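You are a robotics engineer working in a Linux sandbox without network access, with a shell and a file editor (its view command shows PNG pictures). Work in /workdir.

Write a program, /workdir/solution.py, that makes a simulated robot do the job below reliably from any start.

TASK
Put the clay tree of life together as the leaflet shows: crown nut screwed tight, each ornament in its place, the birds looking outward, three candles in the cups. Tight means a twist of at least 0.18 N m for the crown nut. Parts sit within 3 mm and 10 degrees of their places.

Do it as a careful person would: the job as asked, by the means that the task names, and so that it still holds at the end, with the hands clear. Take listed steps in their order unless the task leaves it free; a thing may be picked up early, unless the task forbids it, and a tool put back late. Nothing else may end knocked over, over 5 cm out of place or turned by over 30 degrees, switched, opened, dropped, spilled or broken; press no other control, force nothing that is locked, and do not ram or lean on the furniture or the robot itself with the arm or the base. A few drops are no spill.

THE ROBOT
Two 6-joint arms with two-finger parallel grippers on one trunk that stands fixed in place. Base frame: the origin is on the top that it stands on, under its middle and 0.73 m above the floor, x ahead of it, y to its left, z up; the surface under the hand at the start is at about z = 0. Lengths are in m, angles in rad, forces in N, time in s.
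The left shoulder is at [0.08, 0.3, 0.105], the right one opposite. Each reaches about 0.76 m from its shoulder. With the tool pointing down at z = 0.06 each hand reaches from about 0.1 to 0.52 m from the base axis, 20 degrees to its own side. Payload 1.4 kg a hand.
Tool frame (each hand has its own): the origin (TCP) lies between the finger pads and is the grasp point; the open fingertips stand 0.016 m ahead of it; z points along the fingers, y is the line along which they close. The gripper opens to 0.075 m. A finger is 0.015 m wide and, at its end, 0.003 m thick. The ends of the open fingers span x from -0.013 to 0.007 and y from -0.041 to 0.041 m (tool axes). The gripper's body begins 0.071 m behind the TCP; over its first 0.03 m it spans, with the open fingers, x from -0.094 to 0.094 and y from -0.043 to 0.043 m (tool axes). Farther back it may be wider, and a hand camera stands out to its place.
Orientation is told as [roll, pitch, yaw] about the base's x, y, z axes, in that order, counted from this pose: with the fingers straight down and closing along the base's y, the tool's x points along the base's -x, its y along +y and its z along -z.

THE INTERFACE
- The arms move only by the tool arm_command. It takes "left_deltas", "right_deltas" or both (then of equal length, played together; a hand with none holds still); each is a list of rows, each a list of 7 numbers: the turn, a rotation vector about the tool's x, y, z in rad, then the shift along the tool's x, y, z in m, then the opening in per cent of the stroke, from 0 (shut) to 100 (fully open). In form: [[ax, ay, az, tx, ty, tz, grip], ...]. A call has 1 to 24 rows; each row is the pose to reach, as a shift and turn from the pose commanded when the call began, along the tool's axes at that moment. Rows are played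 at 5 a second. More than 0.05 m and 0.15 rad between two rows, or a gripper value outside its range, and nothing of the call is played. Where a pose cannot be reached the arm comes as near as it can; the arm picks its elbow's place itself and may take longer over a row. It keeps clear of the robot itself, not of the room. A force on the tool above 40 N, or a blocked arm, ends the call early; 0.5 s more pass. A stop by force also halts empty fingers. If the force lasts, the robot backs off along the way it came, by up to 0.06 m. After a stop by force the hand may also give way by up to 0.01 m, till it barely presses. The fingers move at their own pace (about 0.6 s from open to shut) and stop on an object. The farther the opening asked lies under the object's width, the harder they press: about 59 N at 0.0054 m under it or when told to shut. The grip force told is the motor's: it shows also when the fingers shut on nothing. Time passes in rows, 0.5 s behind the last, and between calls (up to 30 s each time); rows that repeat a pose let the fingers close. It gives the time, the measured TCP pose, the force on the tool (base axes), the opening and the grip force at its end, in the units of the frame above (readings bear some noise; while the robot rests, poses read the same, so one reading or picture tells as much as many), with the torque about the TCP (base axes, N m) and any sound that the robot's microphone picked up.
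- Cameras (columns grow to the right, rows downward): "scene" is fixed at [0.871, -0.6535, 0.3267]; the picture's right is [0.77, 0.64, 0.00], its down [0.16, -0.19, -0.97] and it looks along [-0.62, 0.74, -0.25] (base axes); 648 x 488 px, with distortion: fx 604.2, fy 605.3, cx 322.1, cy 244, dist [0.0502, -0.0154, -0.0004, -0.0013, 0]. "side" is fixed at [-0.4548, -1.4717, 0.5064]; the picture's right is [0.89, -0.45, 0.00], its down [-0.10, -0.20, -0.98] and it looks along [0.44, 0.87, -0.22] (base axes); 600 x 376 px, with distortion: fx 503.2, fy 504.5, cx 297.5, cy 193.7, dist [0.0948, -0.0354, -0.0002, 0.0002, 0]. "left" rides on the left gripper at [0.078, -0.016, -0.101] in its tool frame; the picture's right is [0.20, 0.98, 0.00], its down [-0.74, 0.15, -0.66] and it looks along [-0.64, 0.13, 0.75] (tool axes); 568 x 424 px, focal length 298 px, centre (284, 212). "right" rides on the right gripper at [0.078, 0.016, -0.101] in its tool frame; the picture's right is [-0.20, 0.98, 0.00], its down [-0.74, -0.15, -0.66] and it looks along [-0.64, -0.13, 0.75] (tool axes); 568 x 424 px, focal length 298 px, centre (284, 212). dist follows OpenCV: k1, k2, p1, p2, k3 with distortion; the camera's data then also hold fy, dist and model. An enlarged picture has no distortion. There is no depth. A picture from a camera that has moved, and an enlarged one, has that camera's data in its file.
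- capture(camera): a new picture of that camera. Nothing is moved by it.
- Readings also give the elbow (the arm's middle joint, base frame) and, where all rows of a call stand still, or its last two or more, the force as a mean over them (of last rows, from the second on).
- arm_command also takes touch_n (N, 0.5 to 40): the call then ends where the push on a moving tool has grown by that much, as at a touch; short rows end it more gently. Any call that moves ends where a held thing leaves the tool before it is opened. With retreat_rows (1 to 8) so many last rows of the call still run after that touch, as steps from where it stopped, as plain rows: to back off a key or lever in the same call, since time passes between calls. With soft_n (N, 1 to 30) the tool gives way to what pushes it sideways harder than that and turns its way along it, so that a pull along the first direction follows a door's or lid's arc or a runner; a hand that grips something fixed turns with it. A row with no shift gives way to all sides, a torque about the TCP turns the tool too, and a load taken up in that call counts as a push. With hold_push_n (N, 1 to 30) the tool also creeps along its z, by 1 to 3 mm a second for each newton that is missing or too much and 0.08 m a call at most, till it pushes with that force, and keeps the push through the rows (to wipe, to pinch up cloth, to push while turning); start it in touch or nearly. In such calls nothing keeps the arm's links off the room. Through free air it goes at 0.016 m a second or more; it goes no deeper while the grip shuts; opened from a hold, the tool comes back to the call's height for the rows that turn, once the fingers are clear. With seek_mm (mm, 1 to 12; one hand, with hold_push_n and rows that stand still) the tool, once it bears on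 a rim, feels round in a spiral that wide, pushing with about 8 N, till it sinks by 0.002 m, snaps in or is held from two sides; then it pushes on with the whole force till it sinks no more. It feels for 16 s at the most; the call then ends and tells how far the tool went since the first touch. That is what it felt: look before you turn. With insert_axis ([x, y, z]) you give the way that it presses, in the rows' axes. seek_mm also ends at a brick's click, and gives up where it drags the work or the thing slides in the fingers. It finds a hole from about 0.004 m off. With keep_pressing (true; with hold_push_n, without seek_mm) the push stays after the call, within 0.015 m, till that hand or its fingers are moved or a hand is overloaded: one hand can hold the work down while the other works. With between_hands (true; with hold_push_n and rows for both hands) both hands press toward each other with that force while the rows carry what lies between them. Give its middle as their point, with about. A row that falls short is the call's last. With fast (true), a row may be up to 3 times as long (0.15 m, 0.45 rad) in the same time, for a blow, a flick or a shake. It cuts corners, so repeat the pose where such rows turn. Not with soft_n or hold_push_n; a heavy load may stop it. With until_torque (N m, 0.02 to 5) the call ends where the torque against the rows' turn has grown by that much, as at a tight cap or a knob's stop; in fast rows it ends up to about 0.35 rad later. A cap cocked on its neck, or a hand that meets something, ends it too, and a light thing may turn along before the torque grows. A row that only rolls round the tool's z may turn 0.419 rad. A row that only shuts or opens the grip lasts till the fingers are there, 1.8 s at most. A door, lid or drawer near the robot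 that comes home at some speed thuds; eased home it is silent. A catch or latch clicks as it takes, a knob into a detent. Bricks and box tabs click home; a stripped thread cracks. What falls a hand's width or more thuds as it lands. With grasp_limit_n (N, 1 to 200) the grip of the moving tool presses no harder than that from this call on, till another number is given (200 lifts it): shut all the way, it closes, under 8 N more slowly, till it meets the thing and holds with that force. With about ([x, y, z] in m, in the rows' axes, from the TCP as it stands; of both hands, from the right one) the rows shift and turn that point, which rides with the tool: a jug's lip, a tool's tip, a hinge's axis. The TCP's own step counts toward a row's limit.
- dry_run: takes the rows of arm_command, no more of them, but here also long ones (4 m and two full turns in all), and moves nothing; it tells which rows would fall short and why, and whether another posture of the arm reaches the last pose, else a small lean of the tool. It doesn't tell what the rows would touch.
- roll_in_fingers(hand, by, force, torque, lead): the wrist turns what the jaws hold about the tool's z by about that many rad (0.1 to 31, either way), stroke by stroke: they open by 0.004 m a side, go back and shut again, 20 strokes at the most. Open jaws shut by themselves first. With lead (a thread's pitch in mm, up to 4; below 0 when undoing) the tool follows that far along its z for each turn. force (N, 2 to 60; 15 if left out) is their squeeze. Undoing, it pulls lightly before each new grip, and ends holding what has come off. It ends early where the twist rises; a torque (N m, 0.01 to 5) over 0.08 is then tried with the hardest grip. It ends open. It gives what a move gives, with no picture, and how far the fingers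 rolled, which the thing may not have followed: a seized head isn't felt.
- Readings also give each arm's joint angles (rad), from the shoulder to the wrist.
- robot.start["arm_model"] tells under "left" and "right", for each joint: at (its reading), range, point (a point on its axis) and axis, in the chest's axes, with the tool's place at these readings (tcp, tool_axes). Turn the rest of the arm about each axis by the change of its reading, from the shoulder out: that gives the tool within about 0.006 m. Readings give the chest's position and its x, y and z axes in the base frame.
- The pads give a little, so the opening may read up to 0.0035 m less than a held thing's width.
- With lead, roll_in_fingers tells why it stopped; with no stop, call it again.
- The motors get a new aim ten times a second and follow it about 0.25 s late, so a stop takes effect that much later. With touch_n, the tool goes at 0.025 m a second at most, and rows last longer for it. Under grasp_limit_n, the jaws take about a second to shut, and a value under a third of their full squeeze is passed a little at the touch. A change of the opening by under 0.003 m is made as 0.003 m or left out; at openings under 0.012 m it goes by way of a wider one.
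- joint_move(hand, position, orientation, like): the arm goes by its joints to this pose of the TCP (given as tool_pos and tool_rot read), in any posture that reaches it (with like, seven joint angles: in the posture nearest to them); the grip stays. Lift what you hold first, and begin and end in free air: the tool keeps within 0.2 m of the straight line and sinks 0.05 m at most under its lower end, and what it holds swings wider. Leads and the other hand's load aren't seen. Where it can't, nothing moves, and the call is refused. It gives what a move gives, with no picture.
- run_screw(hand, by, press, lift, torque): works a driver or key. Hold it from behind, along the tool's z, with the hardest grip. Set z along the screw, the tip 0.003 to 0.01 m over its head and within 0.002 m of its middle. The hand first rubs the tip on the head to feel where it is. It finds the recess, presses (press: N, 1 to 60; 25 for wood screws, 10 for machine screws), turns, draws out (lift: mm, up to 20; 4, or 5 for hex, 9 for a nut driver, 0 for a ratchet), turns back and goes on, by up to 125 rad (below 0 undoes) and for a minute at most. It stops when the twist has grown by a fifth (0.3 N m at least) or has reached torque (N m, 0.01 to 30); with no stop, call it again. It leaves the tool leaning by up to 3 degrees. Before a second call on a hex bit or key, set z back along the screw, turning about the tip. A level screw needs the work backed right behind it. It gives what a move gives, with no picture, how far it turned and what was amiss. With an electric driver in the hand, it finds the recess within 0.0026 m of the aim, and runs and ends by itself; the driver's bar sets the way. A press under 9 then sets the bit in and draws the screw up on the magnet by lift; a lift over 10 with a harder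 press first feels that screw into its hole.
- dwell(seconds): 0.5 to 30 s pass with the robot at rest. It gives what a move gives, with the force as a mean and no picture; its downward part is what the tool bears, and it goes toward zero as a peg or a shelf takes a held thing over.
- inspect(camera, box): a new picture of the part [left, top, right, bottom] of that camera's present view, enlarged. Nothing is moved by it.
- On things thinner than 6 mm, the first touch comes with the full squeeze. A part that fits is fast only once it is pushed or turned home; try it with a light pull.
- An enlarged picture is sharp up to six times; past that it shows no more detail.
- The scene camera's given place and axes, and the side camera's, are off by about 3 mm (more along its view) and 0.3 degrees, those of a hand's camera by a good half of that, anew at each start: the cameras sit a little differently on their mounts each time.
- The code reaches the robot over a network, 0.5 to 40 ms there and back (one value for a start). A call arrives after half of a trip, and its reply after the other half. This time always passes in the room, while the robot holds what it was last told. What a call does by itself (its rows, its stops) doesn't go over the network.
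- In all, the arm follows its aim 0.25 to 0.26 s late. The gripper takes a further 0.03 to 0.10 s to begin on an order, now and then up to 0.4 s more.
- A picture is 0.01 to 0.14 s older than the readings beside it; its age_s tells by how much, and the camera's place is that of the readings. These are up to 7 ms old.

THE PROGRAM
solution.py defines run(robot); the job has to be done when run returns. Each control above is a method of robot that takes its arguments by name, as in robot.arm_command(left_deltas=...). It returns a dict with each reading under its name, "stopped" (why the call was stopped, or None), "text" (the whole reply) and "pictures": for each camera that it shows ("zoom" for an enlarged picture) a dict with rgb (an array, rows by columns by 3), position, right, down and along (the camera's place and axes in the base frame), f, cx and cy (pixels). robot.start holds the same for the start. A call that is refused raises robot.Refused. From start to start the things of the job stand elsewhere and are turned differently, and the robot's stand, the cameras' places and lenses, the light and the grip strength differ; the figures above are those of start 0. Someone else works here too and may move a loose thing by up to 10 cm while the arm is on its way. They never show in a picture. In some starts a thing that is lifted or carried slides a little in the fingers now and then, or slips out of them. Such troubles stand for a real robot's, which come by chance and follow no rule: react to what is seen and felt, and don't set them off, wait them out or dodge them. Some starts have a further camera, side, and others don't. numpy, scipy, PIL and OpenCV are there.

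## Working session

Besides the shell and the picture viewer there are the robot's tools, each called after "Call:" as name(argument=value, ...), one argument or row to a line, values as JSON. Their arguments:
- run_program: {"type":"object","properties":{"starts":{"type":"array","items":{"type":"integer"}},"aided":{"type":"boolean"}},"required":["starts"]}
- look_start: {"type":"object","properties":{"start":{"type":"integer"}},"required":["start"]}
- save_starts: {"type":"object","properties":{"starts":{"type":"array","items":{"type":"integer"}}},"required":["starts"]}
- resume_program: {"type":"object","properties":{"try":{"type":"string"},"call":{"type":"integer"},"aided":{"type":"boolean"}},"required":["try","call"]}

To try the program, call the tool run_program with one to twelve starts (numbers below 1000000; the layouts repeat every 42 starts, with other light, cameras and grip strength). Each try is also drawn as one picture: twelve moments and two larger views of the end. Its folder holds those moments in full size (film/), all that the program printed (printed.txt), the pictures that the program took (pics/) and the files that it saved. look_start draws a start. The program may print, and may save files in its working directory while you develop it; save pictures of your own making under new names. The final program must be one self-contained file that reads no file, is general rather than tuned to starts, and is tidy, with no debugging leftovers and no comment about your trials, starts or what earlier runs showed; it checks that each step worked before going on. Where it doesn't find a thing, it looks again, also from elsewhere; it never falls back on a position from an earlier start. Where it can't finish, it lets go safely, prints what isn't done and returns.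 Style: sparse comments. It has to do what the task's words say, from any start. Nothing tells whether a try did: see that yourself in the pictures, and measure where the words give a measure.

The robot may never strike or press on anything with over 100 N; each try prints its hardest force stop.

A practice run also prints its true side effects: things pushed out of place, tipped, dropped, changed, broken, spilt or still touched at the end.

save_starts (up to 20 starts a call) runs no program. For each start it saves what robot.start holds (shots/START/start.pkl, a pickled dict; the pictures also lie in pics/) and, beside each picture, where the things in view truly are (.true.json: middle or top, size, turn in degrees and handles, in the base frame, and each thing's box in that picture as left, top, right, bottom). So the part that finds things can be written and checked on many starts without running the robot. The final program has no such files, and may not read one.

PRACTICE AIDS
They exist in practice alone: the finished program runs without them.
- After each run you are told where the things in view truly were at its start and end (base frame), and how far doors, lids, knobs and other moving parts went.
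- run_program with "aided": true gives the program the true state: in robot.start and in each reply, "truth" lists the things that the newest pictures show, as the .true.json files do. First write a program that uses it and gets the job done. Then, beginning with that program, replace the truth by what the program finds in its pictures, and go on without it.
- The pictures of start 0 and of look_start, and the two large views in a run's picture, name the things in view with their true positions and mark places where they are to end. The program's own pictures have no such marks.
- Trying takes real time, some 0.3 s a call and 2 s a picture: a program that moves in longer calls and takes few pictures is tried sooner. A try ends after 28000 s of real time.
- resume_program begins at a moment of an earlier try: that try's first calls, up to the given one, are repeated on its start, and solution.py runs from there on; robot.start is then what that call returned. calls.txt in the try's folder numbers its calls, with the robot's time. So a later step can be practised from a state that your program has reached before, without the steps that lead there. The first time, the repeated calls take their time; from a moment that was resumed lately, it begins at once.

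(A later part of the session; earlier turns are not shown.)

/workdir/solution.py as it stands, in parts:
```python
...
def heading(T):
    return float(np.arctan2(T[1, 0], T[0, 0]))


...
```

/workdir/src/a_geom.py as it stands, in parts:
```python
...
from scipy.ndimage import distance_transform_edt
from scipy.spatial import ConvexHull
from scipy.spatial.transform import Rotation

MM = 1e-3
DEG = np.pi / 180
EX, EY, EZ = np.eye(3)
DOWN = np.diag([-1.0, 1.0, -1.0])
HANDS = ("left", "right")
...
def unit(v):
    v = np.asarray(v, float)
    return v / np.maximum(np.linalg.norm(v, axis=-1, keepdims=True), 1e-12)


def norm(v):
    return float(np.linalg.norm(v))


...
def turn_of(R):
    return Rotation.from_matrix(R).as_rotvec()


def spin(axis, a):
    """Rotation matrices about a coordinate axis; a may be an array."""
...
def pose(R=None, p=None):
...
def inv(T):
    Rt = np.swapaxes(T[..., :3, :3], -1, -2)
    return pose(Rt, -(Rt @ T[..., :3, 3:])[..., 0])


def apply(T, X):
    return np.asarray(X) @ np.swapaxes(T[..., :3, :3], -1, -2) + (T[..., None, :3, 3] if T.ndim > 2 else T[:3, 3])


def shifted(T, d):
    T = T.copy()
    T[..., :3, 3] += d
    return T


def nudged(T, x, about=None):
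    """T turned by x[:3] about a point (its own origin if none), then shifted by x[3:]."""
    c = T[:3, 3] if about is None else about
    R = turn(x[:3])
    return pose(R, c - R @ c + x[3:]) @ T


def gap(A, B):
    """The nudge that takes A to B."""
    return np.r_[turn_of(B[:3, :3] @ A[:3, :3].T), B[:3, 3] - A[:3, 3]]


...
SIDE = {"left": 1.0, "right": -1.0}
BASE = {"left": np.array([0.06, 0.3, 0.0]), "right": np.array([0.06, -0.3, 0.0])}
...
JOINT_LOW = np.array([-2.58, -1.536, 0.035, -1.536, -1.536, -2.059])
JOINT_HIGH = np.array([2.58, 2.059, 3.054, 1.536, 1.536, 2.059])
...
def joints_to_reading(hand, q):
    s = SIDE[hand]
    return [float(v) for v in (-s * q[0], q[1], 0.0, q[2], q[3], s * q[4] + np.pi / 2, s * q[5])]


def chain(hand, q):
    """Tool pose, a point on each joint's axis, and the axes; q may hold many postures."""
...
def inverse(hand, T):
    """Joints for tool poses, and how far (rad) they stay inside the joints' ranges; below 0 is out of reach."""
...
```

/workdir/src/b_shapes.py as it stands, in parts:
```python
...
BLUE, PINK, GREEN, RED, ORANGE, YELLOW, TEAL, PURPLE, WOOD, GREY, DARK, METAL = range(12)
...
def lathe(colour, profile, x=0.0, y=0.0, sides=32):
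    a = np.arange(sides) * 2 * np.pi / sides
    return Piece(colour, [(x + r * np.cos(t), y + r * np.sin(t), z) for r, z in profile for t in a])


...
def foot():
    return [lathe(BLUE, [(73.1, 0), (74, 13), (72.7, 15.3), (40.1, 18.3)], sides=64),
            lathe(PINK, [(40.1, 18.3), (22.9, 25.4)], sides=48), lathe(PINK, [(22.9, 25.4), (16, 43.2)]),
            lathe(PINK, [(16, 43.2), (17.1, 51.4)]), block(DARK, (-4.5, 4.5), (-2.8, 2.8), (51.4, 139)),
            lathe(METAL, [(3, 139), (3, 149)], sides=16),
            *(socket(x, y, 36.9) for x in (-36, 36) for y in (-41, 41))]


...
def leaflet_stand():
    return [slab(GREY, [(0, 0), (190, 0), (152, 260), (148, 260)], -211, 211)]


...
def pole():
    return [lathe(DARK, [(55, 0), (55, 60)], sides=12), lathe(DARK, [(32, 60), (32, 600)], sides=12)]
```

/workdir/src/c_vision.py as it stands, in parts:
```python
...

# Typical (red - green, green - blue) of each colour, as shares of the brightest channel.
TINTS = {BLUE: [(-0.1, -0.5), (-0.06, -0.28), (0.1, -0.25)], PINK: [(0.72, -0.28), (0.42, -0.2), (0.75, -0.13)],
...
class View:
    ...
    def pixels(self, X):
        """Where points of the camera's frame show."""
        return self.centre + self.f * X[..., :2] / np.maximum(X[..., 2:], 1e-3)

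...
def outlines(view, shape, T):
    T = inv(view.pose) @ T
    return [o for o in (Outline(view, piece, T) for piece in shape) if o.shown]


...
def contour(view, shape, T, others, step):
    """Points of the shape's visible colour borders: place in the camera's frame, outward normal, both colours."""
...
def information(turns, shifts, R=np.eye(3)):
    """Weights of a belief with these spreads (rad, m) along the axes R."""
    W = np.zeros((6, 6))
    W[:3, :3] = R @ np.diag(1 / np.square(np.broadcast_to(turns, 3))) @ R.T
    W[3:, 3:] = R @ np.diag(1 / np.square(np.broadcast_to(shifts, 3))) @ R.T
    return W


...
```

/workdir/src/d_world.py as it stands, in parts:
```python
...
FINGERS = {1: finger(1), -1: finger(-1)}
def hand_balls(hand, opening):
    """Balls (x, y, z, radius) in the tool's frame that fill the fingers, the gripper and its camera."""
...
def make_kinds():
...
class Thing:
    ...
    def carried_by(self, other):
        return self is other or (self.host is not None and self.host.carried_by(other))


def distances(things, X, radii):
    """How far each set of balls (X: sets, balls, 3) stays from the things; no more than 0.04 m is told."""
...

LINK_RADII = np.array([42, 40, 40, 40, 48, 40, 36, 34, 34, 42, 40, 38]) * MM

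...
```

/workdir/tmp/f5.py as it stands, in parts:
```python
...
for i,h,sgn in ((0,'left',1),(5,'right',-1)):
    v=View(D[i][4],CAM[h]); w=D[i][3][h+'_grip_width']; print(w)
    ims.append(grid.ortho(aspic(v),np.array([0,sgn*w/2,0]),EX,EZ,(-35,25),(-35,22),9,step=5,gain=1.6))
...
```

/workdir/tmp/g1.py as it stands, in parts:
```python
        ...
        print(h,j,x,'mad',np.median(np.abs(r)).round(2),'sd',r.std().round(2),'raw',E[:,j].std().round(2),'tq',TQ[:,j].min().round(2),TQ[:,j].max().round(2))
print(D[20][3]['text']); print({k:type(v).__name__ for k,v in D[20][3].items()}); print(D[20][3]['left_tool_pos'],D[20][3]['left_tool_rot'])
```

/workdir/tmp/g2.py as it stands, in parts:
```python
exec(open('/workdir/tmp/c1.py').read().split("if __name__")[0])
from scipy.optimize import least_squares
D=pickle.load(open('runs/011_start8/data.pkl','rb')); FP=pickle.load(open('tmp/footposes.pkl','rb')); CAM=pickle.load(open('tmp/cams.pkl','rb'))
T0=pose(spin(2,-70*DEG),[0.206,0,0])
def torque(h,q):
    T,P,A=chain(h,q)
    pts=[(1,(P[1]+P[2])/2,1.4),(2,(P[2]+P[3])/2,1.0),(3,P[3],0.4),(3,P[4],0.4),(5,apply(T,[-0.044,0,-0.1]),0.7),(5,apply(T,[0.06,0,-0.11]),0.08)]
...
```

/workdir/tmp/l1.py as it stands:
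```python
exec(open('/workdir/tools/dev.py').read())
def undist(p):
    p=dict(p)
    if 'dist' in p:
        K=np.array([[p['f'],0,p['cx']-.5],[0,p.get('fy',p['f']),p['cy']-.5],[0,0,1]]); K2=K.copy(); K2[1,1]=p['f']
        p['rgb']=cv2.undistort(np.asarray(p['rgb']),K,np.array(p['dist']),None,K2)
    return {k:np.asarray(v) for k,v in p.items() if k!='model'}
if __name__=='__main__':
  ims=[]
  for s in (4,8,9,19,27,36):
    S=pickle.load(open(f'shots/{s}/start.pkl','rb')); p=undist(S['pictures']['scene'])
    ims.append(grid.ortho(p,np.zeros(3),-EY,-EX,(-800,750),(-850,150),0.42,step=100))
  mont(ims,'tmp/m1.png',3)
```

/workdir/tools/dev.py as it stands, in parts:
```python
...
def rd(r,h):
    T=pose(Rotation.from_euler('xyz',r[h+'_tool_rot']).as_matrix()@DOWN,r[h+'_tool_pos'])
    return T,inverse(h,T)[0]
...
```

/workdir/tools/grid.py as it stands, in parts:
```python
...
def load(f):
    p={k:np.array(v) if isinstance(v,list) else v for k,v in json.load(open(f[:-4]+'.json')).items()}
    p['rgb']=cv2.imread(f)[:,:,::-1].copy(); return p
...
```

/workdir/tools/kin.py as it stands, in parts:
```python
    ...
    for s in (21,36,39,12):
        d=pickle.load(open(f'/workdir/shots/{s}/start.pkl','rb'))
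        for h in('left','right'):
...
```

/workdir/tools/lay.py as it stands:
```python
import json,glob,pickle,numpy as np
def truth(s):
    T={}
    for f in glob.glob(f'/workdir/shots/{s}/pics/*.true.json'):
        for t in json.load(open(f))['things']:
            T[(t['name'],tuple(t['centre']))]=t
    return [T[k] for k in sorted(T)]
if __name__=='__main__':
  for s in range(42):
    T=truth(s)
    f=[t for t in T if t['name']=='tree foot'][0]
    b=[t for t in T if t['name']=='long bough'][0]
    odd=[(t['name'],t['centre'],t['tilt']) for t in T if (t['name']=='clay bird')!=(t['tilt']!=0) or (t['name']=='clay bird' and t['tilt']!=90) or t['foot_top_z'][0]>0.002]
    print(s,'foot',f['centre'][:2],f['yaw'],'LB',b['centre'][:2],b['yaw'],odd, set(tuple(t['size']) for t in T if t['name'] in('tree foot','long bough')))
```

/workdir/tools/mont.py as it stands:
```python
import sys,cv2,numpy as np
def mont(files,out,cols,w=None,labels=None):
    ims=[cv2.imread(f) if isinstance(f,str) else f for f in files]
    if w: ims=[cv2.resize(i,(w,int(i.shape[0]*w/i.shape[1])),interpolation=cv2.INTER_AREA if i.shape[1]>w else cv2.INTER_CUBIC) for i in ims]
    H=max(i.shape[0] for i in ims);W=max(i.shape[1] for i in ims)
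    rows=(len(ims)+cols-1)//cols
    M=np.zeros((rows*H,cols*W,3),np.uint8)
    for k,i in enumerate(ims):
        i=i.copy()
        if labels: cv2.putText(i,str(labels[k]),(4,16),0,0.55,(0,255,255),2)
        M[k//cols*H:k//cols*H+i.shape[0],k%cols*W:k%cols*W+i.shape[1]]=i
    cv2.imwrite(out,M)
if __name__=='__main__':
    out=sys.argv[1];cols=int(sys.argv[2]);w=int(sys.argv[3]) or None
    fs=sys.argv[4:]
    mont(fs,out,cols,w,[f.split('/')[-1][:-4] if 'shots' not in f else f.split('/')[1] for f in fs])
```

```bash
cd /workdir && python - <<'EOF'
import re
s=open('src/d_world.py').read()
i=s.index('LINK_RADII =')
s=s[:i]+'''LINK_RADII = np.array([42, 40, 40, 40, 48, 44, 36, 34, 34, 34, 42, 40, 38, 36]) * MM


def link_balls(points, axes):
    """Middles of the balls that fill upper arm, forearm and wrist, from the joints' points and axes."""
    def between(a, b, shares):
        return a[..., None, :] + np.array(shares)[:, None] * (b - a)[..., None, :]
    shoulder, elbow, knuckle, wrist = (points[..., j, :] for j in (1, 2, 3, 4))
    crook = elbow + 0.06 * np.cross(unit(knuckle - elbow), axes[..., 2, :])
    return np.concatenate([between(shoulder, elbow, (0.2, 0.4, 0.6, 0.8, 1)), between(crook, knuckle, np.linspace(0, 1, 6)),
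                           between(knuckle, wrist, (0.5, 1)), (wrist + 0.044 * axes[..., 4, :])[..., None, :]], -2)
'''
open('src/d_world.py','w').write(s)
s=open('src/b_shapes.py').read()
s=s.replace("[(0, 0), (190, 0), (152, 260), (148, 260)]","[(0, 0), (205, 0), (152, 260), (148, 260)]").replace("[(55, 0), (55, 60)], sides=12), lathe(DARK, [(32, 60), (32, 600)]","[(57, 0), (57, 105)], sides=12), lathe(DARK, [(32, 105), (32, 600)]")
open('src/b_shapes.py','w').write(s)
EOF
cat > tmp/g3.py <<'EOF'
exec(open('/workdir/tmp/l1.py').read().split("if __name__")[0])
ims=[]
for s in (0,36):
    S=pickle.load(open(f'shots/{s}/start.pkl','rb')); v=View(undist(S['pictures']['scene'])); im=v.rgb[:,:,::-1].astype(np.uint8).copy()
    for h in HANDS:
        T,q=rd(S,h); T,P,A=chain(h,q); X=link_balls(P,A); B=hand_balls(h,0.075)
        for c,r in list(zip(X,LINK_RADII))+list(zip(apply(T,B[:19,:3]),B[:19,3])):
            Y=apply(inv(v.pose),c); cv2.circle(im,tuple(v.pixels(Y).astype(int).tolist()),int(r*v.f/Y[2]),(0,255,0),1)
    ims.append(im)
mont(ims,'tmp/m1.png',2)
K=make_kinds()
for k in K.values():
    if hasattr(k,'grasps'): print(k.name,len(k.grasps),len(k.balls))
EOF
python tmp/g3.py
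```

```text
foot 38 676
long bough 15 629
short bough 26 389
bead 46 218
crown nut 46 170
candle 108 154
pomegranate 46 141
cactus 46 134
pink flower 46 89
orange flower 46 89
teal bird 110 109
yellow bird 110 109
leaflet 0 1691
pin rack 0 890
candle rack 0 314
arm mount 0 624
pole 0 736
```

View /workdir/tmp/m1.png

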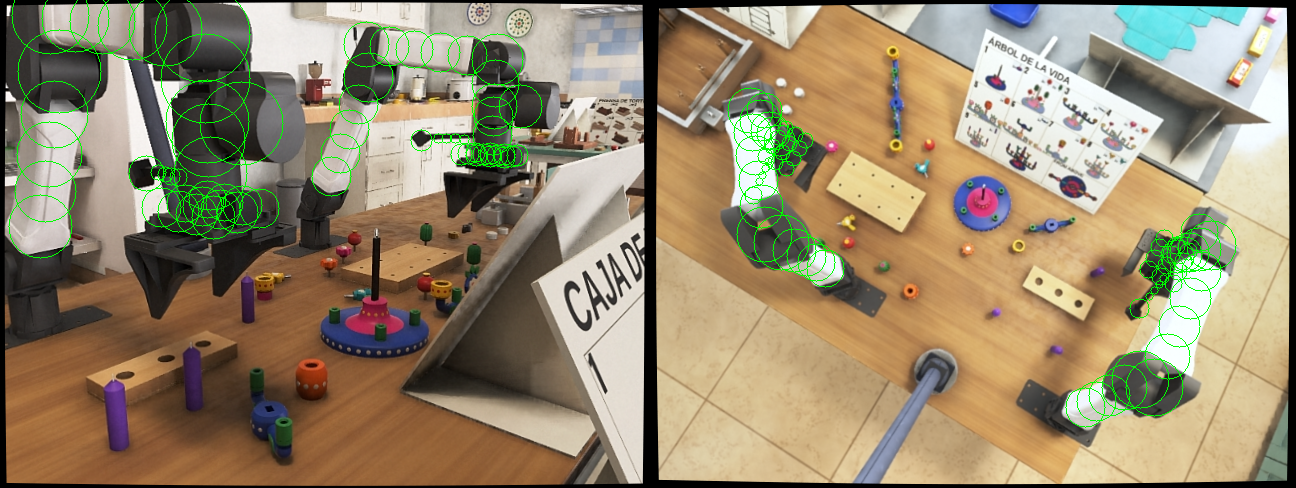

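```bash
cd /workdir && python - <<'EOF'
s=open('src/d_world.py').read()
s=s.replace("LINK_RADII = np.array([42, 40, 40, 40, 48, 44,","LINK_RADII = np.array([40, 40, 48, 44,").replace("(0.2, 0.4, 0.6, 0.8, 1)), between(crook","(0.55, 0.77, 1)), between(crook")
open('src/d_world.py','w').write(s)
s=open('src/a_geom.py').read()
s=s.replace("from scipy.spatial import ConvexHull\n","from scipy.optimize import least_squares\nfrom scipy.sparse.csgraph import dijkstra\nfrom scipy.spatial import ConvexHull\nfrom scipy.spatial.distance import cdist\n")
open('src/a_geom.py','w').write(s)
EOF
cat > src/e_arm.py <<'EOF'


# ---------------------------------------------------------------- arms

STROKE = 0.075
FRICTION_LAG = np.array([0.7, 3.0, 2.5, 7.0, 6.5, 6.5]) * 1e-3
# What the readings hide: joint offsets, sag per N m, turn and shift of the camera, turn and shift of the base.
FLAWS = np.r_[np.zeros(7), 1.1e-3, 1.1e-3, [0.012] * 3, np.zeros(12)]
FLAW_SPREAD = np.r_[[0.015] * 3, [0.05] * 3, 1e-5, 4e-4, 4e-4, [4e-3] * 3, [3e-3] * 3, [1.5e-3] * 3, [0.01] * 3, [8e-3] * 3]


def gravity_torques(hand, q):
    T, points, axes = chain(hand, q)
    masses = [(1, 1.4, (points[..., 1, :] + points[..., 2, :]) / 2), (2, 1.0, (points[..., 2, :] + points[..., 3, :]) / 2),
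              (3, 0.8, (points[..., 3, :] + points[..., 4, :]) / 2), (5, 0.78, (T @ [-0.033, 0, -0.101, 1])[..., :3])]
    torques = np.zeros(np.shape(q))
    for last, mass, at in masses:
        lever = at[..., None, :] - points
        torques += (np.arange(6) <= last) * 9.81 * mass * (lever[..., 0] * axes[..., 1] - lever[..., 1] * axes[..., 0])
    return torques


class Arm:
    """One arm, moved and read in true joints and poses."""

    def __init__(self, robot, hand):
        self.robot, self.hand = robot, hand
        self.side = SIDE[hand]
        self.home = np.array([0.35 * self.side, -0.3, 1.5, 1.2, 0, 0])
        self.grip, self.parked = STROKE, False
        self.bias, self.sense = np.zeros(6), np.zeros(6)
        reply = self.read(robot.capture(camera=hand))
        self.aim = forward(hand, self.reading)
        self.told_lens = inv(self.aim) @ View(reply["pictures"][hand]).pose
        self.assume(FLAWS)

    def assume(self, flaws):
        self.flaws = flaws
        self.lens = nudged(np.eye(4), flaws[12:18]) @ self.told_lens
        self.base = nudged(np.eye(4), flaws[18:], BASE[self.hand])

    def read(self, reply):
        R = Rotation.from_euler("xyz", reply[self.hand + "_tool_rot"]).as_matrix() @ DOWN
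        self.reading = inverse(self.hand, pose(R, reply[self.hand + "_tool_pos"]))[0]
        self.opening = reply[self.hand + "_grip_width"]
        return reply

    def hidden(self, q):
        return self.flaws[:6] + self.flaws[6:12] * gravity_torques(self.hand, q)

    @property
    def q(self):
        return self.reading + self.hidden(self.reading)

    @property
    def tool(self):
        return self.forward(self.q)

    def forward(self, q):
        return self.base @ forward(self.hand, q)

    def solve(self, T):
        q, room = inverse(self.hand, inv(self.base) @ T)
        told = q - self.flaws[:6]
        return q, np.minimum(room, np.minimum(told - JOINT_LOW, JOINT_HIGH - told).min(-1))

    def balls(self, q, opening):
        """Middles and radii of the balls that fill links and hand, with a margin for all but the fingers."""
        T, points, axes = chain(self.hand, q)
        hand = hand_balls(self.hand, opening)
        X = np.concatenate([link_balls(points, axes), apply(T, hand[:, :3])], -2)
        return apply(self.base, X), np.r_[LINK_RADII + 0.008, hand[:, 3] + np.clip(hand[:, 3] - 0.005, 0, 0.005)]

    def fingers(self):
        return [(shape, self.tool @ pose(None, [0, side * self.opening / 2, 0])) for side, shape in FINGERS.items()]

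    def look(self, around=None, margin=0.0):
        """A picture, enlarged on the given points if there are any."""
        camera = self.tool @ self.lens
        if around is None:
            return View(self.robot.capture(camera=self.hand)["pictures"][self.hand], camera)
        X = apply(inv(camera), around)
        X[:, 2] = np.maximum(X[:, 2], 0.03)
        uv = np.clip(WRIST_SIZE / 2 + WRIST_FOCUS * X[:, :2] / X[:, 2:], 0, WRIST_SIZE)
        share = np.clip(((np.ptp(uv, axis=0) + 2 * margin * WRIST_FOCUS / X[:, 2].mean()) / WRIST_SIZE).max(), 1 / 6, 1)
        low = np.clip((uv.min(0) + uv.max(0) - share * WRIST_SIZE) / 2, 0, (1 - share) * WRIST_SIZE)
        box = [int(v) for v in np.r_[low, low + share * WRIST_SIZE]]
        return View(self.robot.inspect(camera=self.hand, box=box)["pictures"]["zoom"], camera)

    def jump(self, q):
        """Goes to a posture by the robot's own path, which also sets the command anew."""
        told = q - self.hidden(q)
        self.sense = np.sign(told - self.reading)
        self.aim = forward(self.hand, told)
        angles = Rotation.from_matrix(self.aim[:3, :3] @ DOWN).as_euler("xyz")
        self.read(self.robot.joint_move(hand=self.hand, position=self.aim[:3, 3].tolist(), orientation=angles.tolist(),
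                                        like=joints_to_reading(self.hand, told)))
        self.bias = np.zeros(6)

    def send(self, aims, **options):
        """Plays commanded tool poses; tells whether they ran to their end."""
        for first in range(0, len(aims), 24):
            part = aims[first:first + 24]
            rows = [[*turn_of(D[:3, :3]).tolist(), *D[:3, 3].tolist(), float(np.clip(100 * self.grip / STROKE, 0, 100))]
                    for D in inv(self.aim) @ np.array(part)]
            self.reply = self.read(self.robot.arm_command(**{self.hand + "_deltas": rows}, **options))
            self.aim = part[-1]
            if self.reply["stopped"]:
                self.aim = forward(self.hand, self.reading + self.bias)
                return False
        return True

    def follow(self, postures, pace=1.0, rest=1, free=True, **options):
        """Goes through postures, ahead of the joints' friction. Only a move that ends in free air shows the sag."""
        self.parked = False
        corners = np.vstack([self.q, postures])
        path = np.vstack([np.linspace(a, b, int(np.abs(b - a).max() / 0.02) + 1, endpoint=False)
                          for a, b in zip(corners, corners[1:])] + [corners[-1]])
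        T = forward(self.hand, path)
        turns = Rotation.from_matrix(T[1:, :3, :3] @ np.swapaxes(T[:-1, :3, :3], 1, 2)).magnitude()
        effort = np.max([np.linalg.norm(np.diff(T[:, :3, 3], axis=0), axis=1) / 0.042, turns / 0.118,
                         np.abs(np.diff(path, axis=0)).max(1) / 0.16], 0)
        done = np.r_[0, np.cumsum(effort / pace + 1e-9)]
        for count in itertools.count(1):
            steps = np.minimum(1, np.minimum(np.arange(1, count + 1) * 0.6, np.arange(count, 0, -1) * 0.4))
            if steps.sum() >= done[-1]:
                break
        rows = np.array([np.interp(np.cumsum(steps) / steps.sum() * done[-1], done, joint) for joint in path.T]).T
        rows -= self.hidden(rows - self.flaws[:6])
        aims, anchor = [], self.reading
        for q in rows:
            moved = ((q - anchor) * self.sense > 0) | (np.abs(q - anchor) > 0.3 * FRICTION_LAG)
            self.sense, anchor = np.where(moved, np.sign(q - anchor), self.sense), np.where(moved, q, anchor)
            aims.append(forward(self.hand, np.clip(anchor + self.bias + FRICTION_LAG * self.sense, JOINT_LOW, JOINT_HIGH)))
        whole = self.send(aims + aims[-1:] * rest, **options)
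        if whole and free:
            self.bias += 0.7 * np.clip(anchor - self.reading, -0.05, 0.05)
        return whole

    def line(self, T, pace=0.5, about=None, **options):
        """Goes straight to a tool pose; about is a point of the tool that is to move straight."""
        start, about = self.tool, np.zeros(3) if about is None else about
        x = np.r_[gap(start, T)[:3], apply(T, about) - apply(start, about)]
        count = int(max(norm(x[:3]) / 0.05, norm(x[3:]) / 0.008)) + 1
        poses = np.array([nudged(start, x * k / count, apply(start, about)) for k in range(1, count + 1)])
        return self.follow(np.clip(self.solve(poses)[0], JOINT_LOW, JOINT_HIGH), pace, **options)

    def settle(self, T, tolerance, about=None, tries=3):
        about = np.zeros(3) if about is None else about
        for _ in range(tries):
            if norm(apply(T, about) - apply(self.tool, about)) < tolerance and norm(gap(self.tool, T)[:3]) < 0.03:
                return
            self.line(T, 0.4, about)

    def jaws(self, opening, squeeze=None, rows=1):
        self.grip = min(opening, STROKE)
        self.send([self.aim] * rows, **({} if squeeze is None else {"grasp_limit_n": squeeze}))


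def calibrate(arm, sightings, foot, movable):
    """Finds the arm's flaws from sightings (joint readings, the foot's pose in the camera's frame, weights) and
    returns the foot's pose, which may shift on the table only if it is movable."""
    readings = np.array([s[0] for s in sightings])
    torques = gravity_torques(arm.hand, readings)
    middle = pose(None, foot.kind.centre)
    seen = np.array([s[1] for s in sightings]) @ middle
    scatter = np.linalg.inv(information(2.5e-3, 6e-4))
    whitening = np.array([np.linalg.cholesky(np.linalg.inv(np.linalg.inv(s[2]) + scatter)).T for s in sightings])
    spread = np.r_[FLAW_SPREAD, np.array([0.3, 0.05, 0.05]) * (1 if movable else 1e-4)]

    def placed(x):
        return nudged(foot.pose, np.r_[0, 0, x[24:], 0])

    def misses(y):
        x = y * spread
        arm.assume(FLAWS + x[:24])
        found = arm.forward(readings + arm.flaws[:6] + arm.flaws[6:12] * torques) @ arm.lens @ seen
        true = placed(x) @ middle
        off = np.c_[Rotation.from_matrix(found[:, :3, :3] @ true[:3, :3].T).as_rotvec(), found[:, :3, 3] - true[:3, 3]]
        off = (whitening @ off[..., None])[..., 0]
        return np.r_[(off / (1 + (off ** 2).sum(1, keepdims=True) / 40) ** 0.25).ravel(), y]

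    y = least_squares(misses, np.r_[(arm.flaws - FLAWS) / FLAW_SPREAD, 0, 0, 0], diff_step=None, max_nfev=15).x
    misses(y)
    return placed(y * spread)
EOF
sed -i 's/, diff_step=None//' src/e_arm.py
python - <<'EOF'
s=open('/workdir/src/c_vision.py').read()
s=s.replace("# Typical (red","WRIST_SIZE, WRIST_FOCUS = np.array([568.0, 424.0]), 298.0\n# Typical (red",1)
open('/workdir/src/c_vision.py','w').write(s)
import pickle,numpy as np
print([round(float(pickle.load(open(f'/workdir/shots/{s}/start.pkl','rb'))['pictures']['left']['f']),1) for s in range(42)])
print({np.asarray(pickle.load(open(f'/workdir/shots/{s}/start.pkl','rb'))['pictures']['right']['rgb']).shape for s in range(42)})
S=pickle.load(open(f'/workdir/shots/5/start.pkl','rb')); print({k:v for k,v in S['pictures']['left'].items() if k!='rgb'})
EOF
```

```text
[297.6, 297.6, 297.6, 297.6, 297.6, 297.6, 297.6, 297.6, 297.6, 297.6, 297.6, 297.6, 297.6, 297.6, 297.6, 297.6, 297.6, 297.6, 297.6, 297.6, 297.6, 297.6, 297.6, 297.6, 297.6, 297.6, 297.6, 297.6, 297.6, 297.6, 297.6, 297.6, 297.6, 297.6, 297.6, 297.6, 297.6, 297.6, 297.6, 297.6, 297.6, 297.6]
{(424, 568, 3)}
{'position': array([0.3197, 0.2802, 0.2324]), 'right': array([-0.2124,  0.9771, -0.0066]), 'down': array([0.7403, 0.1653, 0.6516]), 'along': array([ 0.6378,  0.1336, -0.7586]), 'f': 297.6, 'cx': 284.0, 'cy': 212.0, 'age_s': 0.017}
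```

```bash
cd /workdir && python - <<'EOF'
s=open('src/c_vision.py').read()
s=s.replace("WRIST_SIZE, WRIST_FOCUS = np.array([568.0, 424.0]), 298.0\n","")
open('src/c_vision.py','w').write(s)
s=open('src/e_arm.py').read()
s=s.replace('''        self.told_lens = inv(self.aim) @ View(reply["pictures"][hand]).pose
''','''        self.wide = View(reply["pictures"][hand])
        self.told_lens = inv(self.aim) @ self.wide.pose
''')
s=s.replace('''        X = apply(inv(camera), around)
        X[:, 2] = np.maximum(X[:, 2], 0.03)
        uv = np.clip(WRIST_SIZE / 2 + WRIST_FOCUS * X[:, :2] / X[:, 2:], 0, WRIST_SIZE)
        share = np.clip(((np.ptp(uv, axis=0) + 2 * margin * WRIST_FOCUS / X[:, 2].mean()) / WRIST_SIZE).max(), 1 / 6, 1)
        low = np.clip((uv.min(0) + uv.max(0) - share * WRIST_SIZE) / 2, 0, (1 - share) * WRIST_SIZE)
        box = [int(v) for v in np.r_[low, low + share * WRIST_SIZE]]
''','''        X, size = np.maximum(apply(inv(camera), around), [-9, -9, 0.03]), self.wide.size
        uv = np.clip(self.wide.pixels(X), 0, size)
        share = np.clip(((np.ptp(uv, axis=0) + 2 * margin * self.wide.f / X[:, 2].mean()) / size).max(), 1 / 6, 1)
        low = np.clip((uv.min(0) + uv.max(0) - share * size) / 2, 0, (1 - share) * size)
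        box = [int(v) for v in np.r_[low, low + share * size]]
''')
open('src/e_arm.py','w').write(s)
EOF
cat > src/f_plan.py <<'EOF'


# ---------------------------------------------------------------- planning

BACK = 0.045
SLACK = 0.015
JOINT_EFFORT = np.array([1.5, 1.5, 1.2, 0.7, 0.7, 0.5])


class Limb:
    """A parked arm as an obstacle."""

    def __init__(self, arm):
        X, radii = arm.balls(arm.home, STROKE)
        self.middles, self.radii = X[radii > 0.008], radii[radii > 0.008]
        self.points = np.vstack([self.middles - 0.06, self.middles + 0.06])

    def field(self, X):
        return (cdist(X, self.middles) - self.radii).min(1)


class Unseen:
    """All the room that things on the table and the leaflet might fill."""
    points = np.array([[-2, -2, 0], [2, 2, 0.3]])

    @staticmethod
    def field(X):
        return np.minimum(X[:, 2] - 0.155, np.maximum(0.87 * (0.43 - X[:, 0]) + 0.5 * X[:, 2], X[:, 2] - 0.28))


def clearance(arm, Q, opening, things, load=None):
    """How far links, hand and load (a kind, its pose in the tool's frame) keep from things, table and upper arm."""
    X, radii = arm.balls(Q, opening)
    body = slice(len(LINK_RADII) - 2, len(LINK_RADII) + 19)
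    own = (np.linalg.norm(X[:, body, None] - X[:, None, :3], axis=-1) - radii[body, None] - radii[:3]).min((1, 2))
    least = np.min([distances(things, X, radii), 2.5 * (X[..., 2] - radii).min(1) + 0.001, own], 0)
    if load is not None:
        X = apply(arm.forward(Q) @ load[1], load[0].balls)
        least = np.min([least, distances(things, X, 0.002), X[..., 2].min(1)], 0)
    return least


def stations(arm, kind, poses, rise, things, grasps=None, widths=None, wanted=None):
    """For each grasp and each pose of a part, the cost of taking it there and lifting it by rise, or the reverse."""
    grasps, widths = (kind.grasps, kind.widths) if grasps is None else (grasps, widths)
    tools = poses[None] @ grasps[:, None]
    stops = [tools, tools @ pose(None, -BACK * EZ), shifted(tools, rise * EZ)]
    Q, room = arm.solve(np.array(stops))
    room = room.min(0)
    ok = (room > 0.03) & (np.abs(Q - Q[0]).max((0, -1)) < 1.0)
    if wanted is not None:
        ok &= wanted[:, None]
    clear = np.zeros(ok.shape)
    for width in np.unique(widths):
        pick = np.nonzero(ok & (widths == width)[:, None])
        least = np.full(len(pick[0]), 0.04)
        for stop, share, opening in ((0, 1, SLACK), (1, 0.45, SLACK), (1, 1, SLACK), (2, 0.4, 0), (2, 1, 0)):
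            live = least > 0.002
            if live.any():
                q = (1 - share) * Q[0][pick][live] + share * Q[stop][pick][live]
                least[live] = np.minimum(least[live], clearance(arm, q, width + opening, things))
        clear[pick] = least
    reach = np.linalg.norm(tools[..., :2, 3] - arm.base[:2, 3], axis=-1)
    cost = 0.03 / np.maximum(room, 0.01) + 0.004 / np.maximum(clear, 1e-3) + 0.15 * np.abs(Q[0, ..., 4]) + 0.04 * Q[0, ..., 5] ** 2
    return np.where(clear > 0.002, cost + 3 * np.maximum(reach - 0.42, 0), np.inf)


def find_path(arm, goal, opening, things, load, rng):
    """Postures that lead to the goal at a safe distance from everything, or None."""
    ends = np.array([arm.q, goal])
    tips, tight = arm.forward(ends)[:, :3, 3], clearance(arm, ends, opening, things, load)

    def free(Q):
        away = cdist(arm.forward(Q)[:, :3, 3], tips)
        need = np.minimum((np.minimum(0.6 * tight, tight) - 0.001 + 0.18 * away).min(1), 0.022)
        return clearance(arm, Q, opening, things, load) > need

    def passable(a, b):
        Q = np.linspace(a, b, int(norm((b - a) * JOINT_EFFORT) / 0.045) + 3)[1:-1]
        return free(Q[::4]).all() and free(Q).all()

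    if passable(*ends):
        return ends[1:]
    for count, spread in ((60, 0.15), (150, 0.3), (400, 0.6)):
        along = np.clip(rng.uniform(-0.4, 1.4, (count, 1)), 0, 1)
        nodes = ends[0] + along * (ends[1] - ends[0]) + rng.normal(size=(count, 6)) * rng.uniform(0, spread, (count, 1))
        nodes[:, 1] -= rng.uniform(0, 2 * spread + 0.2, count)
        nodes = np.clip(nodes, JOINT_LOW + 0.12, JOINT_HIGH - 0.12)
        nodes = np.vstack([ends, nodes[free(nodes) & (arm.solve(arm.forward(nodes))[1] > 0.03)]])
        lengths = cdist(nodes * JOINT_EFFORT, nodes * JOINT_EFFORT) + 0.1
        tried = np.zeros(lengths.shape, bool)
        for _ in range(2 * count):
            far, before = dijkstra(lengths, indices=1, return_predecessors=True)
            if far[0] > 1e3:
                break
            way = [0]
            while way[-1] != 1:
                way.append(before[way[-1]])
            for a, b in zip(way, way[1:]):
                if not tried[a, b] and not passable(nodes[a], nodes[b]):
                    lengths[a, b] = lengths[b, a] = 1e6
                    break
                tried[a, b] = True
            else:
                return nodes[way[1:]]
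    return None
EOF
cat > tools/world.py <<'EOF'
# truth -> things (needs dev.py loaded)
from lay import truth
LEAF=pickle.load(open('/workdir/tmp/leaflets.pkl','rb')); LEAF[0]=(np.array([0.54,0,0]),1)
class NoRobot:
    def __init__(s,start): s.start=start
    def capture(s,camera): return s.start
def start_of(s): return pickle.load(open(f'/workdir/shots/{s}/start.pkl','rb'))
EOF
cat > tmp/g4.py <<'EOF'
exec(open('/workdir/tools/dev.py').read()); exec(open('/workdir/tools/world.py').read())
for s in range(42):
    T=truth(s)
    print(s,len(T),LEAF[s][0][:2],[(t['name'][-6:],t['tilt'],t['foot_top_z'][0]) for t in T if t['tilt']!=(90 if 'bird' in t['name'] else 0) or t['foot_top_z'][0]>0.002])
print(json.load(open('shots/3/pics/'+sorted(os.listdir('shots/3/pics'))[2])) if 0 else os.listdir('shots/3/pics'))
EOF
sed -i 's/^exec/import json\nexec/' tmp/g4.py; python tmp/g4.py
```

```text
0 16 [0.54 0.  ] []
1 16 [ 0.54 -0.08] []
2 16 [0.54 0.13] [('cactus', 92, -0.003)]
3 16 [ 0.54 -0.03] []
4 16 [ 0.5  -0.04] [('y bird', 65, -0.014)]
5 16 [ 0.54 -0.22] []
6 16 [ 0.49 -0.02] []
7 16 [ 0.55 -0.06] [('ranate', 68, -0.011)]
8 16 [0.52 0.07] []
9 16 [0.47 0.04] [('y bird', 67, -0.013), ('flower', 96, -0.005)]
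10 16 [0.53 0.05] [('y bird', 117, -0.004)]
11 16 [ 0.54 -0.12] []
12 16 [0.54 0.03] []
13 16 [0.45 0.15] []
14 16 [0.53 0.03] [('y bird', 84, -0.004), ('flower', 96, -0.001)]
15 16 [0.54 0.13] []
16 16 [0.49 0.02] [('y bird', 65, -0.014)]
17 16 [ 0.54 -0.2 ] []
18 16 [ 0.49 -0.04] [('y bird', 74, -0.008), ('flower', 96, -0.001)]
19 16 [ 0.53 -0.1 ] []
20 16 [0.54 0.14] []
21 16 [ 0.53 -0.36] [('cactus', 92, -0.003)]
22 16 [ 0.54 -0.09] []
23 16 [ 0.53 -0.17] []
24 16 [0.53 0.01] [('y bird', 0, 0.007)]
25 16 [ 0.46 -0.18] [('cactus', 92, -0.004)]
26 16 [0.54 0.04] [('y bird', 71, -0.01)]
27 16 [ 0.54 -0.27] []
28 16 [0.52 0.17] []
29 16 [ 0.54 -0.01] [('candle', 90, -0.001)]
30 16 [ 0.54 -0.05] [('flower', 59, -0.014)]
31 16 [ 0.55 -0.09] [('y bird', 67, -0.013), ('ranate', 68, -0.014)]
32 16 [ 0.48 -0.19] [('y bird', 65, -0.014)]
33 16 [ 0.54 -0.03] [('cactus', 128, -0.008), ('flower', 180, 0.0), ('ranate', 68, -0.011)]
34 16 [ 0.45 -0.1 ] []
35 16 [0.53 0.04] []
36 16 [0.53 0.06] []
37 16 [ 0.54 -0.19] [('ranate', 146, -0.008), ('candle', 90, -0.003)]
38 16 [ 0.54 -0.17] [('cactus', 92, -0.005)]
39 16 [0.54 0.11] []
40 16 [ 0.53 -0.08] [('y bird', 67, -0.013)]
41 16 [ 0.54 -0.06] [('flower', 96, -0.007)]
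['000_scene.png', '000_left.json', '000_left.png', '000_side.true.json', '000_scene.json', '000_scene.true.json', '000_right.true.json', '000_right.png', '000_left.true.json', '000_side.json', '000_right.json', '000_side.png']
```

```bash
cd /workdir && cat > tmp/g5.py <<'EOF'
exec(open('/workdir/tools/dev.py').read()); exec(open('/workdir/tools/world.py').read())
import time
print([(s,*[t['centre'][:2]+[t['yaw']] for t in truth(s) if t['name']=='tree foot'][0]) for s in range(42)])
K=make_kinds(); arm=Arm(NoRobot(start_of(0)),'left')
# best cost vs radial distance for key stations
for name,z,rise in (('long bough',.0514,.105),('short bough',.1134,.045),('crown nut',.1394,.02),('candle',.1574,.025),('teal bird',.14,.025),('pomegranate',.022,.025)):
    k=K[name]; out=[]
    for r in (.16,.2,.25,.3,.35,.4,.45,.5,.55,.6):
        row=[]
        for yaw in (0,45,90):
            T=pose(spin(2,yaw*DEG),[.06+r,.3,z]); t0=time.time()
            c=stations(arm,k,T@k.copies,rise,[]); 
            c=c+k.awkward[:,None]; row.append(c.min())
        out.append('/'.join(f'{v:.1f}' for v in row))
    print(name,out,round(time.time()-t0,2))
k=K['crown nut']
for r in (.16,.2,.25,.3,.35,.4,.45,.5):
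    c=stations(arm,k,pose(None,[.06+r,.3,.1394])@k.copies,0.001,[]); print(r,np.isfinite(c).sum(1)[:26:2],np.isfinite(c).sum(1)[1:26:2])
EOF
python tmp/g5.py
```

```text
[(0, 0.43, -0.011, 84.0), (1, 0.292, -0.06, 22.0), (2, 0.324, 0.071, -80.0), (3, 0.329, -0.035, -88.0), (4, 0.28, -0.037, -89.0), (5, 0.308, -0.194, -139.0), (6, 0.197, -0.045, -173.0), (7, 0.331, -0.076, -80.0), (8, 0.206, 0.0, -70.0), (9, 0.295, 0.053, 17.0), (10, 0.384, -0.007, 17.0), (11, 0.31, -0.065, -2.0), (12, 0.329, 0.024, -86.0), (13, 0.341, -0.344, -103.0), (14, 0.304, 0.052, -92.0), (15, 0.325, 0.073, -167.0), (16, 0.151, -0.065, 92.0), (17, 0.337, -0.204, -82.0), (18, 0.273, -0.025, -86.0), (19, 0.308, -0.092, -98.0), (20, 0.205, 0.049, -121.0), (21, 0.295, -0.389, 50.0), (22, 0.252, -0.098, 91.0), (23, 0.311, -0.156, -81.0), (24, 0.186, -0.05, 19.0), (25, 0.335, -0.175, -100.0), (26, 0.332, 0.04, 10.0), (27, 0.43, -0.186, -89.0), (28, 0.406, 0.073, -10.0), (29, 0.285, 0.038, -102.0), (30, 0.302, -0.083, -98.0), (31, 0.332, -0.125, -25.0), (32, 0.276, -0.126, -87.0), (33, 0.329, 0.032, 179.0), (34, 0.174, -0.022, -45.0), (35, 0.307, 0.025, -89.0), (36, 0.418, 0.113, -163.0), (37, 0.307, -0.191, -88.0), (38, 0.301, -0.07, -118.0), (39, 0.249, 0.088, -78.0), (40, 0.33, -0.08, -90.0), (41, 0.311, 0.019, 2.0)]
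long bough ['0.3/0.4/inf', '0.3/0.4/inf', '0.4/0.5/inf', '0.5/0.6/inf', '0.7/0.8/inf', '0.8/1.0/inf', '1.1/1.2/inf', '1.2/1.5/inf', '1.5/1.8/inf', '1.7/2.1/inf'] 0.0
short bough ['0.4/0.7/inf', '0.3/0.4/inf', '0.3/0.4/inf', '0.4/0.5/inf', '0.5/0.6/inf', '0.6/0.8/inf', '0.8/1.0/inf', '1.0/1.2/inf', '1.3/1.6/inf', '1.5/inf/inf'] 0.0
crown nut ['0.5/0.5/0.5', '0.4/0.4/0.4', '0.3/0.3/0.3', '0.4/0.4/0.4', '0.5/0.5/0.5', '0.7/0.7/0.7', '0.8/0.8/0.8', '1.1/1.1/1.1', '1.3/1.3/1.3', '1.6/1.6/1.6'] 0.01
candle ['0.8/0.8/0.8', '0.5/0.5/0.5', '0.4/0.4/0.4', '0.5/0.5/0.5', '0.6/0.6/0.6', '0.8/0.8/0.8', '0.9/0.9/0.9', '1.1/1.1/1.1', '1.3/1.3/1.3', '1.6/1.6/1.6'] 0.01
teal bird ['0.6/inf/inf', '0.4/1.0/inf', '0.4/0.6/1.1', '0.5/0.6/1.1', '0.6/0.8/1.2', '0.7/0.9/1.3', '0.9/1.1/1.5', '1.1/1.3/1.6', '1.3/1.6/1.7', '1.6/1.8/1.9'] 0.0
pomegranate ['0.2/0.2/0.2', '0.2/0.2/0.2', '0.2/0.2/0.2', '0.3/0.3/0.3', '0.5/0.5/0.5', '0.6/0.6/0.6', '0.7/0.7/0.7', '0.9/0.9/0.9', '1.1/1.1/1.1', '1.4/1.4/1.4'] 0.0
0.16 [0 0 0 0 0 0 0 0 3 5 0 0 0] [0 0 0 0 0 0 0 0 1 3 0 0 0]
0.2 [0 0 0 0 0 0 0 0 5 7 7 4 2] [0 0 0 0 0 0 0 0 5 7 5 2 0]
0.25 [2 2 2 2 2 0 0 1 7 7 7 7 7] [2 2 2 2 0 0 0 0 7 7 7 7 7]
0.3 [4 4 4 2 2 0 0 0 7 9 9 9 9] [4 4 4 4 0 0 0 0 7 9 9 9 7]
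0.35 [2 2 2 2 2 0 0 0 7 9 9 9 9] [2 2 2 2 0 0 0 0 7 9 9 9 9]
0.4 [2 2 2 2 0 0 0 0 5 7 9 9 9] [2 2 2 2 0 0 0 0 5 7 9 9 9]
0.45 [2 2 2 2 0 0 0 0 0 7 9 9 9] [2 2 2 2 0 0 0 0 0 7 7 9 9]
0.5 [2 2 2 0 0 0 0 0 0 3 7 9 9] [2 2 2 0 0 0 0 0 0 3 7 7 9]
```

```bash
cd /workdir && cat > src/g_eyes.py <<'EOF'


# ---------------------------------------------------------------- moving about and looking

class Trouble(Exception):
    """A step did not go as planned."""


class Table:
    """The arms and the things on the table, as far as they are known."""

    def __init__(self, robot):
        self.robot = robot
        self.rng = np.random.default_rng(1)
        self.kinds = make_kinds()
        self.arms = [Arm(robot, hand) for hand in HANDS]
        self.things = [Thing(Unseen, np.eye(4), True)]
        self.foot = None

    def other(self, arm):
        return self.arms[arm is self.arms[0]]

    def obstacles(self, arm, *without):
        frame = [Thing(self.kinds["arm mount"], a.base @ pose(None, BASE[a.hand])) for a in self.arms]
        frame += [Thing(self.kinds["pole"], np.eye(4)), Thing(Limb(self.other(arm)), np.eye(4))]
        return frame + [t for t in self.things if not any(t.carried_by(w) for w in without)]

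    def move(self, thing, T):
        change = T @ inv(thing.pose)
        for t in self.things:
            if t.carried_by(thing):
                t.pose = change @ t.pose

    def travel(self, arm, q, load=None):
        if q is not arm.home:
            self.park(self.other(arm))
        held = None if load is None else inv(arm.tool) @ load.pose
        path = find_path(arm, q, max(arm.grip, arm.opening), self.obstacles(arm, load), load and (load.kind, held), self.rng)
        if path is None:
            raise Trouble("no free way for the arm")
        whole = arm.follow(path, rest=2)
        if load:
            self.move(load, arm.tool @ held)
        if not whole:
            raise Trouble(f"the arm was stopped: {arm.reply['stopped']}")

    def park(self, arm):
        if not arm.parked:
            self.travel(arm, arm.home)
            arm.parked = True

    def viewpoints(self, arm, target, near, far, without=(), lowest=25 * DEG, count=2500):
        """Postures in which the camera has the target in plain view, with the directions it looks along."""
        u = self.rng.uniform(size=(5, count))
        R = spin(2, 2 * np.pi * u[0]) @ spin(1, np.pi - u[1] ** 0.6 * (np.pi / 2 - lowest)) @ spin(2, 2 * np.pi * u[2])
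        eyes = target - R[..., 2] * (near + u[3] * (far - near))[:, None]
        Q, room = arm.solve(pose(R @ spin(0, -0.2 - 0.15 * u[4]), eyes) @ inv(arm.lens))
        Q, eyes = Q[room > 0.1][:300], eyes[room > 0.1][:300]
        if not len(Q):
            return Q, eyes
        sight = target + np.linspace(0.22, 0.85, 10)[:, None] * (eyes - target)[:, None]
        links = arm.balls(Q, STROKE)[0][:, :len(LINK_RADII) - 3]
        ok = np.linalg.norm(sight[:, :, None] - links[:, None], axis=-1).min((1, 2)) > 0.075
        ok &= distances([t for t in self.obstacles(arm, *without) if t.kind is not Unseen], sight, 0.0) > 0.012
        ok &= clearance(arm, Q, STROKE, self.obstacles(arm)) > 0.025
        return Q[ok], unit(target - eyes[ok])

    def fit(self, arm, views, thing, belief, reaches=(6, 4, 2, 1), T=None, start=None):
        near = [t for t in self.things if t is not thing and t.kind.colour is not None
                and norm(t.centre - thing.centre) < t.kind.radius + thing.kind.radius + 0.08]
        others = [(t.kind.shape, t.pose) for t in near] + (arm.fingers() if arm else [])
        return Fit(views, thing.kind.shape, thing.pose if T is None else T, belief, others, reaches, thing.kind.centre, start)

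    def learn(self, arm, movable):
        """Learns the arm's flaws by looking at the foot from many sides."""
        foot, sightings, visited = self.foot, [], []
        arm.grip = STROKE
        for _ in range(12):
            Q = np.vstack([self.viewpoints(arm, foot.centre, 0.2, far, [foot])[0] for far in (0.3, 0.45)])
            if len(sightings) == 7 or not len(Q):
                break
            distance = np.linalg.norm((arm.forward(Q) @ arm.lens)[:, :3, 3] - foot.centre, axis=1)
            merit = -3 * distance - 0.15 * np.linalg.norm((Q - arm.q) * JOINT_EFFORT, axis=1)
            if visited:
                merit += cdist(Q * [2, 1, 1, 1.3, 1.3, 0.6], np.array(visited) * [2, 1, 1, 1.3, 1.3, 0.6]).min(1)
            visited.append(Q[np.argmax(merit)])
            try:
                self.travel(arm, visited[-1])
            except Trouble:
                continue
            view = arm.look(apply(foot.pose, foot.kind.points), 0.008 if len(sightings) > 1 else 0.04)
            fit = self.fit(arm, [view], foot, information(0.12, 0.04), (35, 25, 16, 10, 6, 4, 2, 1))
            if fit.score > 0.45:
                sightings.append((arm.reading, inv(view.pose) @ fit.pose, fit.weights))
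                self.move(foot, calibrate(arm, sightings, foot, movable))
        return len(sightings) >= 4
EOF
cat > tools/harness.py <<'EOF'


# ---- development harness
import pickle, time, base64, zlib, os, sys, traceback
np.set_printoptions(precision=1, suppress=True, linewidth=170)
SHOTS = []
def draw(view, items, name, others=()):
    im = view.rgb[:, :, ::-1].astype(np.uint8).copy()
    for k, (s, T) in enumerate(items):
        h = [o for j, (s2, P) in enumerate(list(items) + list(others)) if j != k for o in outlines(view, s2, P)]
        X, n, a, b = contour(view, s, T, h, 5)
        for p in view.pixels(X): cv2.circle(im, (int(p[0] * 16 - 8), int(p[1] * 16 - 8)), 14, (255, 255, 255), -1, cv2.LINE_AA, 4)
    SHOTS.append(name)
    cv2.imwrite(f"d{len(SHOTS):03d}_{name.replace(' ', '_')}.jpg", im)
class Counted:
    def __init__(s, robot): s._r = robot; s.n = 0; s.t = 0; s.log = []
    def __getattr__(s, k):
        f = getattr(s._r, k)
        if k in ('start', 'Refused'): return f
        def g(**kw):
            r = f(**kw); s.n += 1; s.t = r.get('time_s', s.t); s.last = r
            return r
        return g
NAMES = {'tree foot': 'foot', 'long bough': 'long bough', 'short bough': 'short bough', 'clay pomegranate': 'pomegranate', 'clay cactus': 'cactus',
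         'clay flower': 'pink flower', 'clay bird': 'teal bird', 'purple candle': 'candle', 'trunk bead': 'bead', 'crown nut': 'crown nut'}
def truth_things(kinds, TT):
    out = []
    for t in TT:
        k = kinds[NAMES[t['name']]]
        if t['tilt'] == 0: T = pose(spin(2, t['yaw'] * DEG), [*t['centre'][:2], 0])
        else:
            R = spin(2, t['yaw'] * DEG) @ spin(0, t['tilt'] * DEG); T = pose(R, np.array(t['centre']) - R @ k.centre)
        out.append(Thing(k, T))
    return out
def save_state(job, name):
    st = dict(things=[(t.kind.name, t.pose, t.fixed, job.things.index(t.host) if t.host else None, getattr(t, 'place', None) and t.place.name) for t in job.things if t.kind is not Unseen],
              arms=[{k: v for k, v in a.__dict__.items() if k in ('flaws', 'aim', 'bias', 'sense', 'grip', 'parked', 'told_lens')} for a in job.arms], call=job.robot.n)
    pickle.dump(st, open(f'state_{job.robot.n:04d}_{name.replace(" ", "_")}.pkl', 'wb'))
def load_state(job, blob):
    st = pickle.loads(zlib.decompress(base64.b64decode(blob)))
    job.things = [Thing(job.kinds[n], T, f) for n, T, f, h, p in st['things']]
    for t, s in zip(job.things, st['things']): t.host = None if s[3] is None else job.things[s[3]]
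    job.foot = next(t for t in job.things if t.kind.name == 'foot')
    for a, d in zip(job.arms, st['arms']): a.__dict__.update(d); a.assume(a.flaws)
    job.robot.n += st['call']
    return st
EOF
cat > tools/build.py <<'EOF'
#!/usr/bin/env python
"""build.py [script.py [state.pkl]] -> solution.py (final form without arguments)"""
import sys,glob,base64,zlib
src=''.join(open(f).read() for f in sorted(glob.glob('/workdir/src/?_*.py')))
if len(sys.argv)>1:
    src+=open('/workdir/tools/harness.py').read()
    src+='\nSTATE = %r\n'%(base64.b64encode(zlib.compress(open(sys.argv[2],'rb').read())).decode() if len(sys.argv)>2 else None)
    src+=open(sys.argv[1]).read()
compile(src,'solution.py','exec')
open('/workdir/solution.py','w').write(src); print(src.count('\n'),'lines')
EOF
cat > tmp/x1.py <<'EOF'
def run(robot):
    robot = Counted(robot)
    job = Table(robot)
    for a in job.arms: a.jump(a.home); a.parked = True
    TT = truth_things(job.kinds, robot.start['truth'])
    job.foot = next(t for t in TT if t.kind.name == 'foot'); job.things.append(job.foot)
    _fit = job.fit
    def fit(arm, views, thing, *a, **k):
        f = _fit(arm, views, thing, *a, **k); print('  fit', thing.kind.name, round(f.score, 2), f.count, gap(thing.pose, f.pose) * 1e3, 't', robot.t)
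        draw(views[0], [(thing.kind.shape, f.pose)], thing.kind.name); return f
    job.fit = fit
    for i, a in enumerate(job.arms):
        print(job.learn(a, i == 0), job.foot.pose[:3, 3] * 1e3, heading(job.foot.pose) / DEG); print(a.flaws.reshape(4, 6) * 1e3)
    job.things = TT + [Thing(job.kinds['leaflet'], pose(None, [0.53, 0.04, 0]), True)]
    for a in job.arms: job.park(a)
    save_state(job, 'learned')
    # control test
    arm = job.arms[0]; rng = np.random.default_rng(0)
    for k in range(6):
        T = pose(spin(2, rng.uniform(-1.5, 0)) @ DOWN @ spin(1, -rng.uniform(20, 50) * DEG), [rng.uniform(.25, .35), rng.uniform(0.1, .2), 0.17])
        job.travel(arm, arm.solve(T)[0]); print('travel', gap(T, arm.tool) * 1e3, arm.bias * 1e3)
        for d in ([0, 0, -.015], [0, 0, 0], [0, 0, 0], [.002, 0, 0], [0, .002, 0], [0, 0, -.007], [0, 0, -.015]):
            T = shifted(T, d); arm.line(T, 0.3); print('   ', np.array(d) * 1e3, gap(T, arm.tool) * 1e3, arm.bias * 1e3, arm.reply['left_ft_force'])
    print(robot.t, robot.n)
EOF
python tools/build.py tmp/x1.py
```

```text
1166 lines
```

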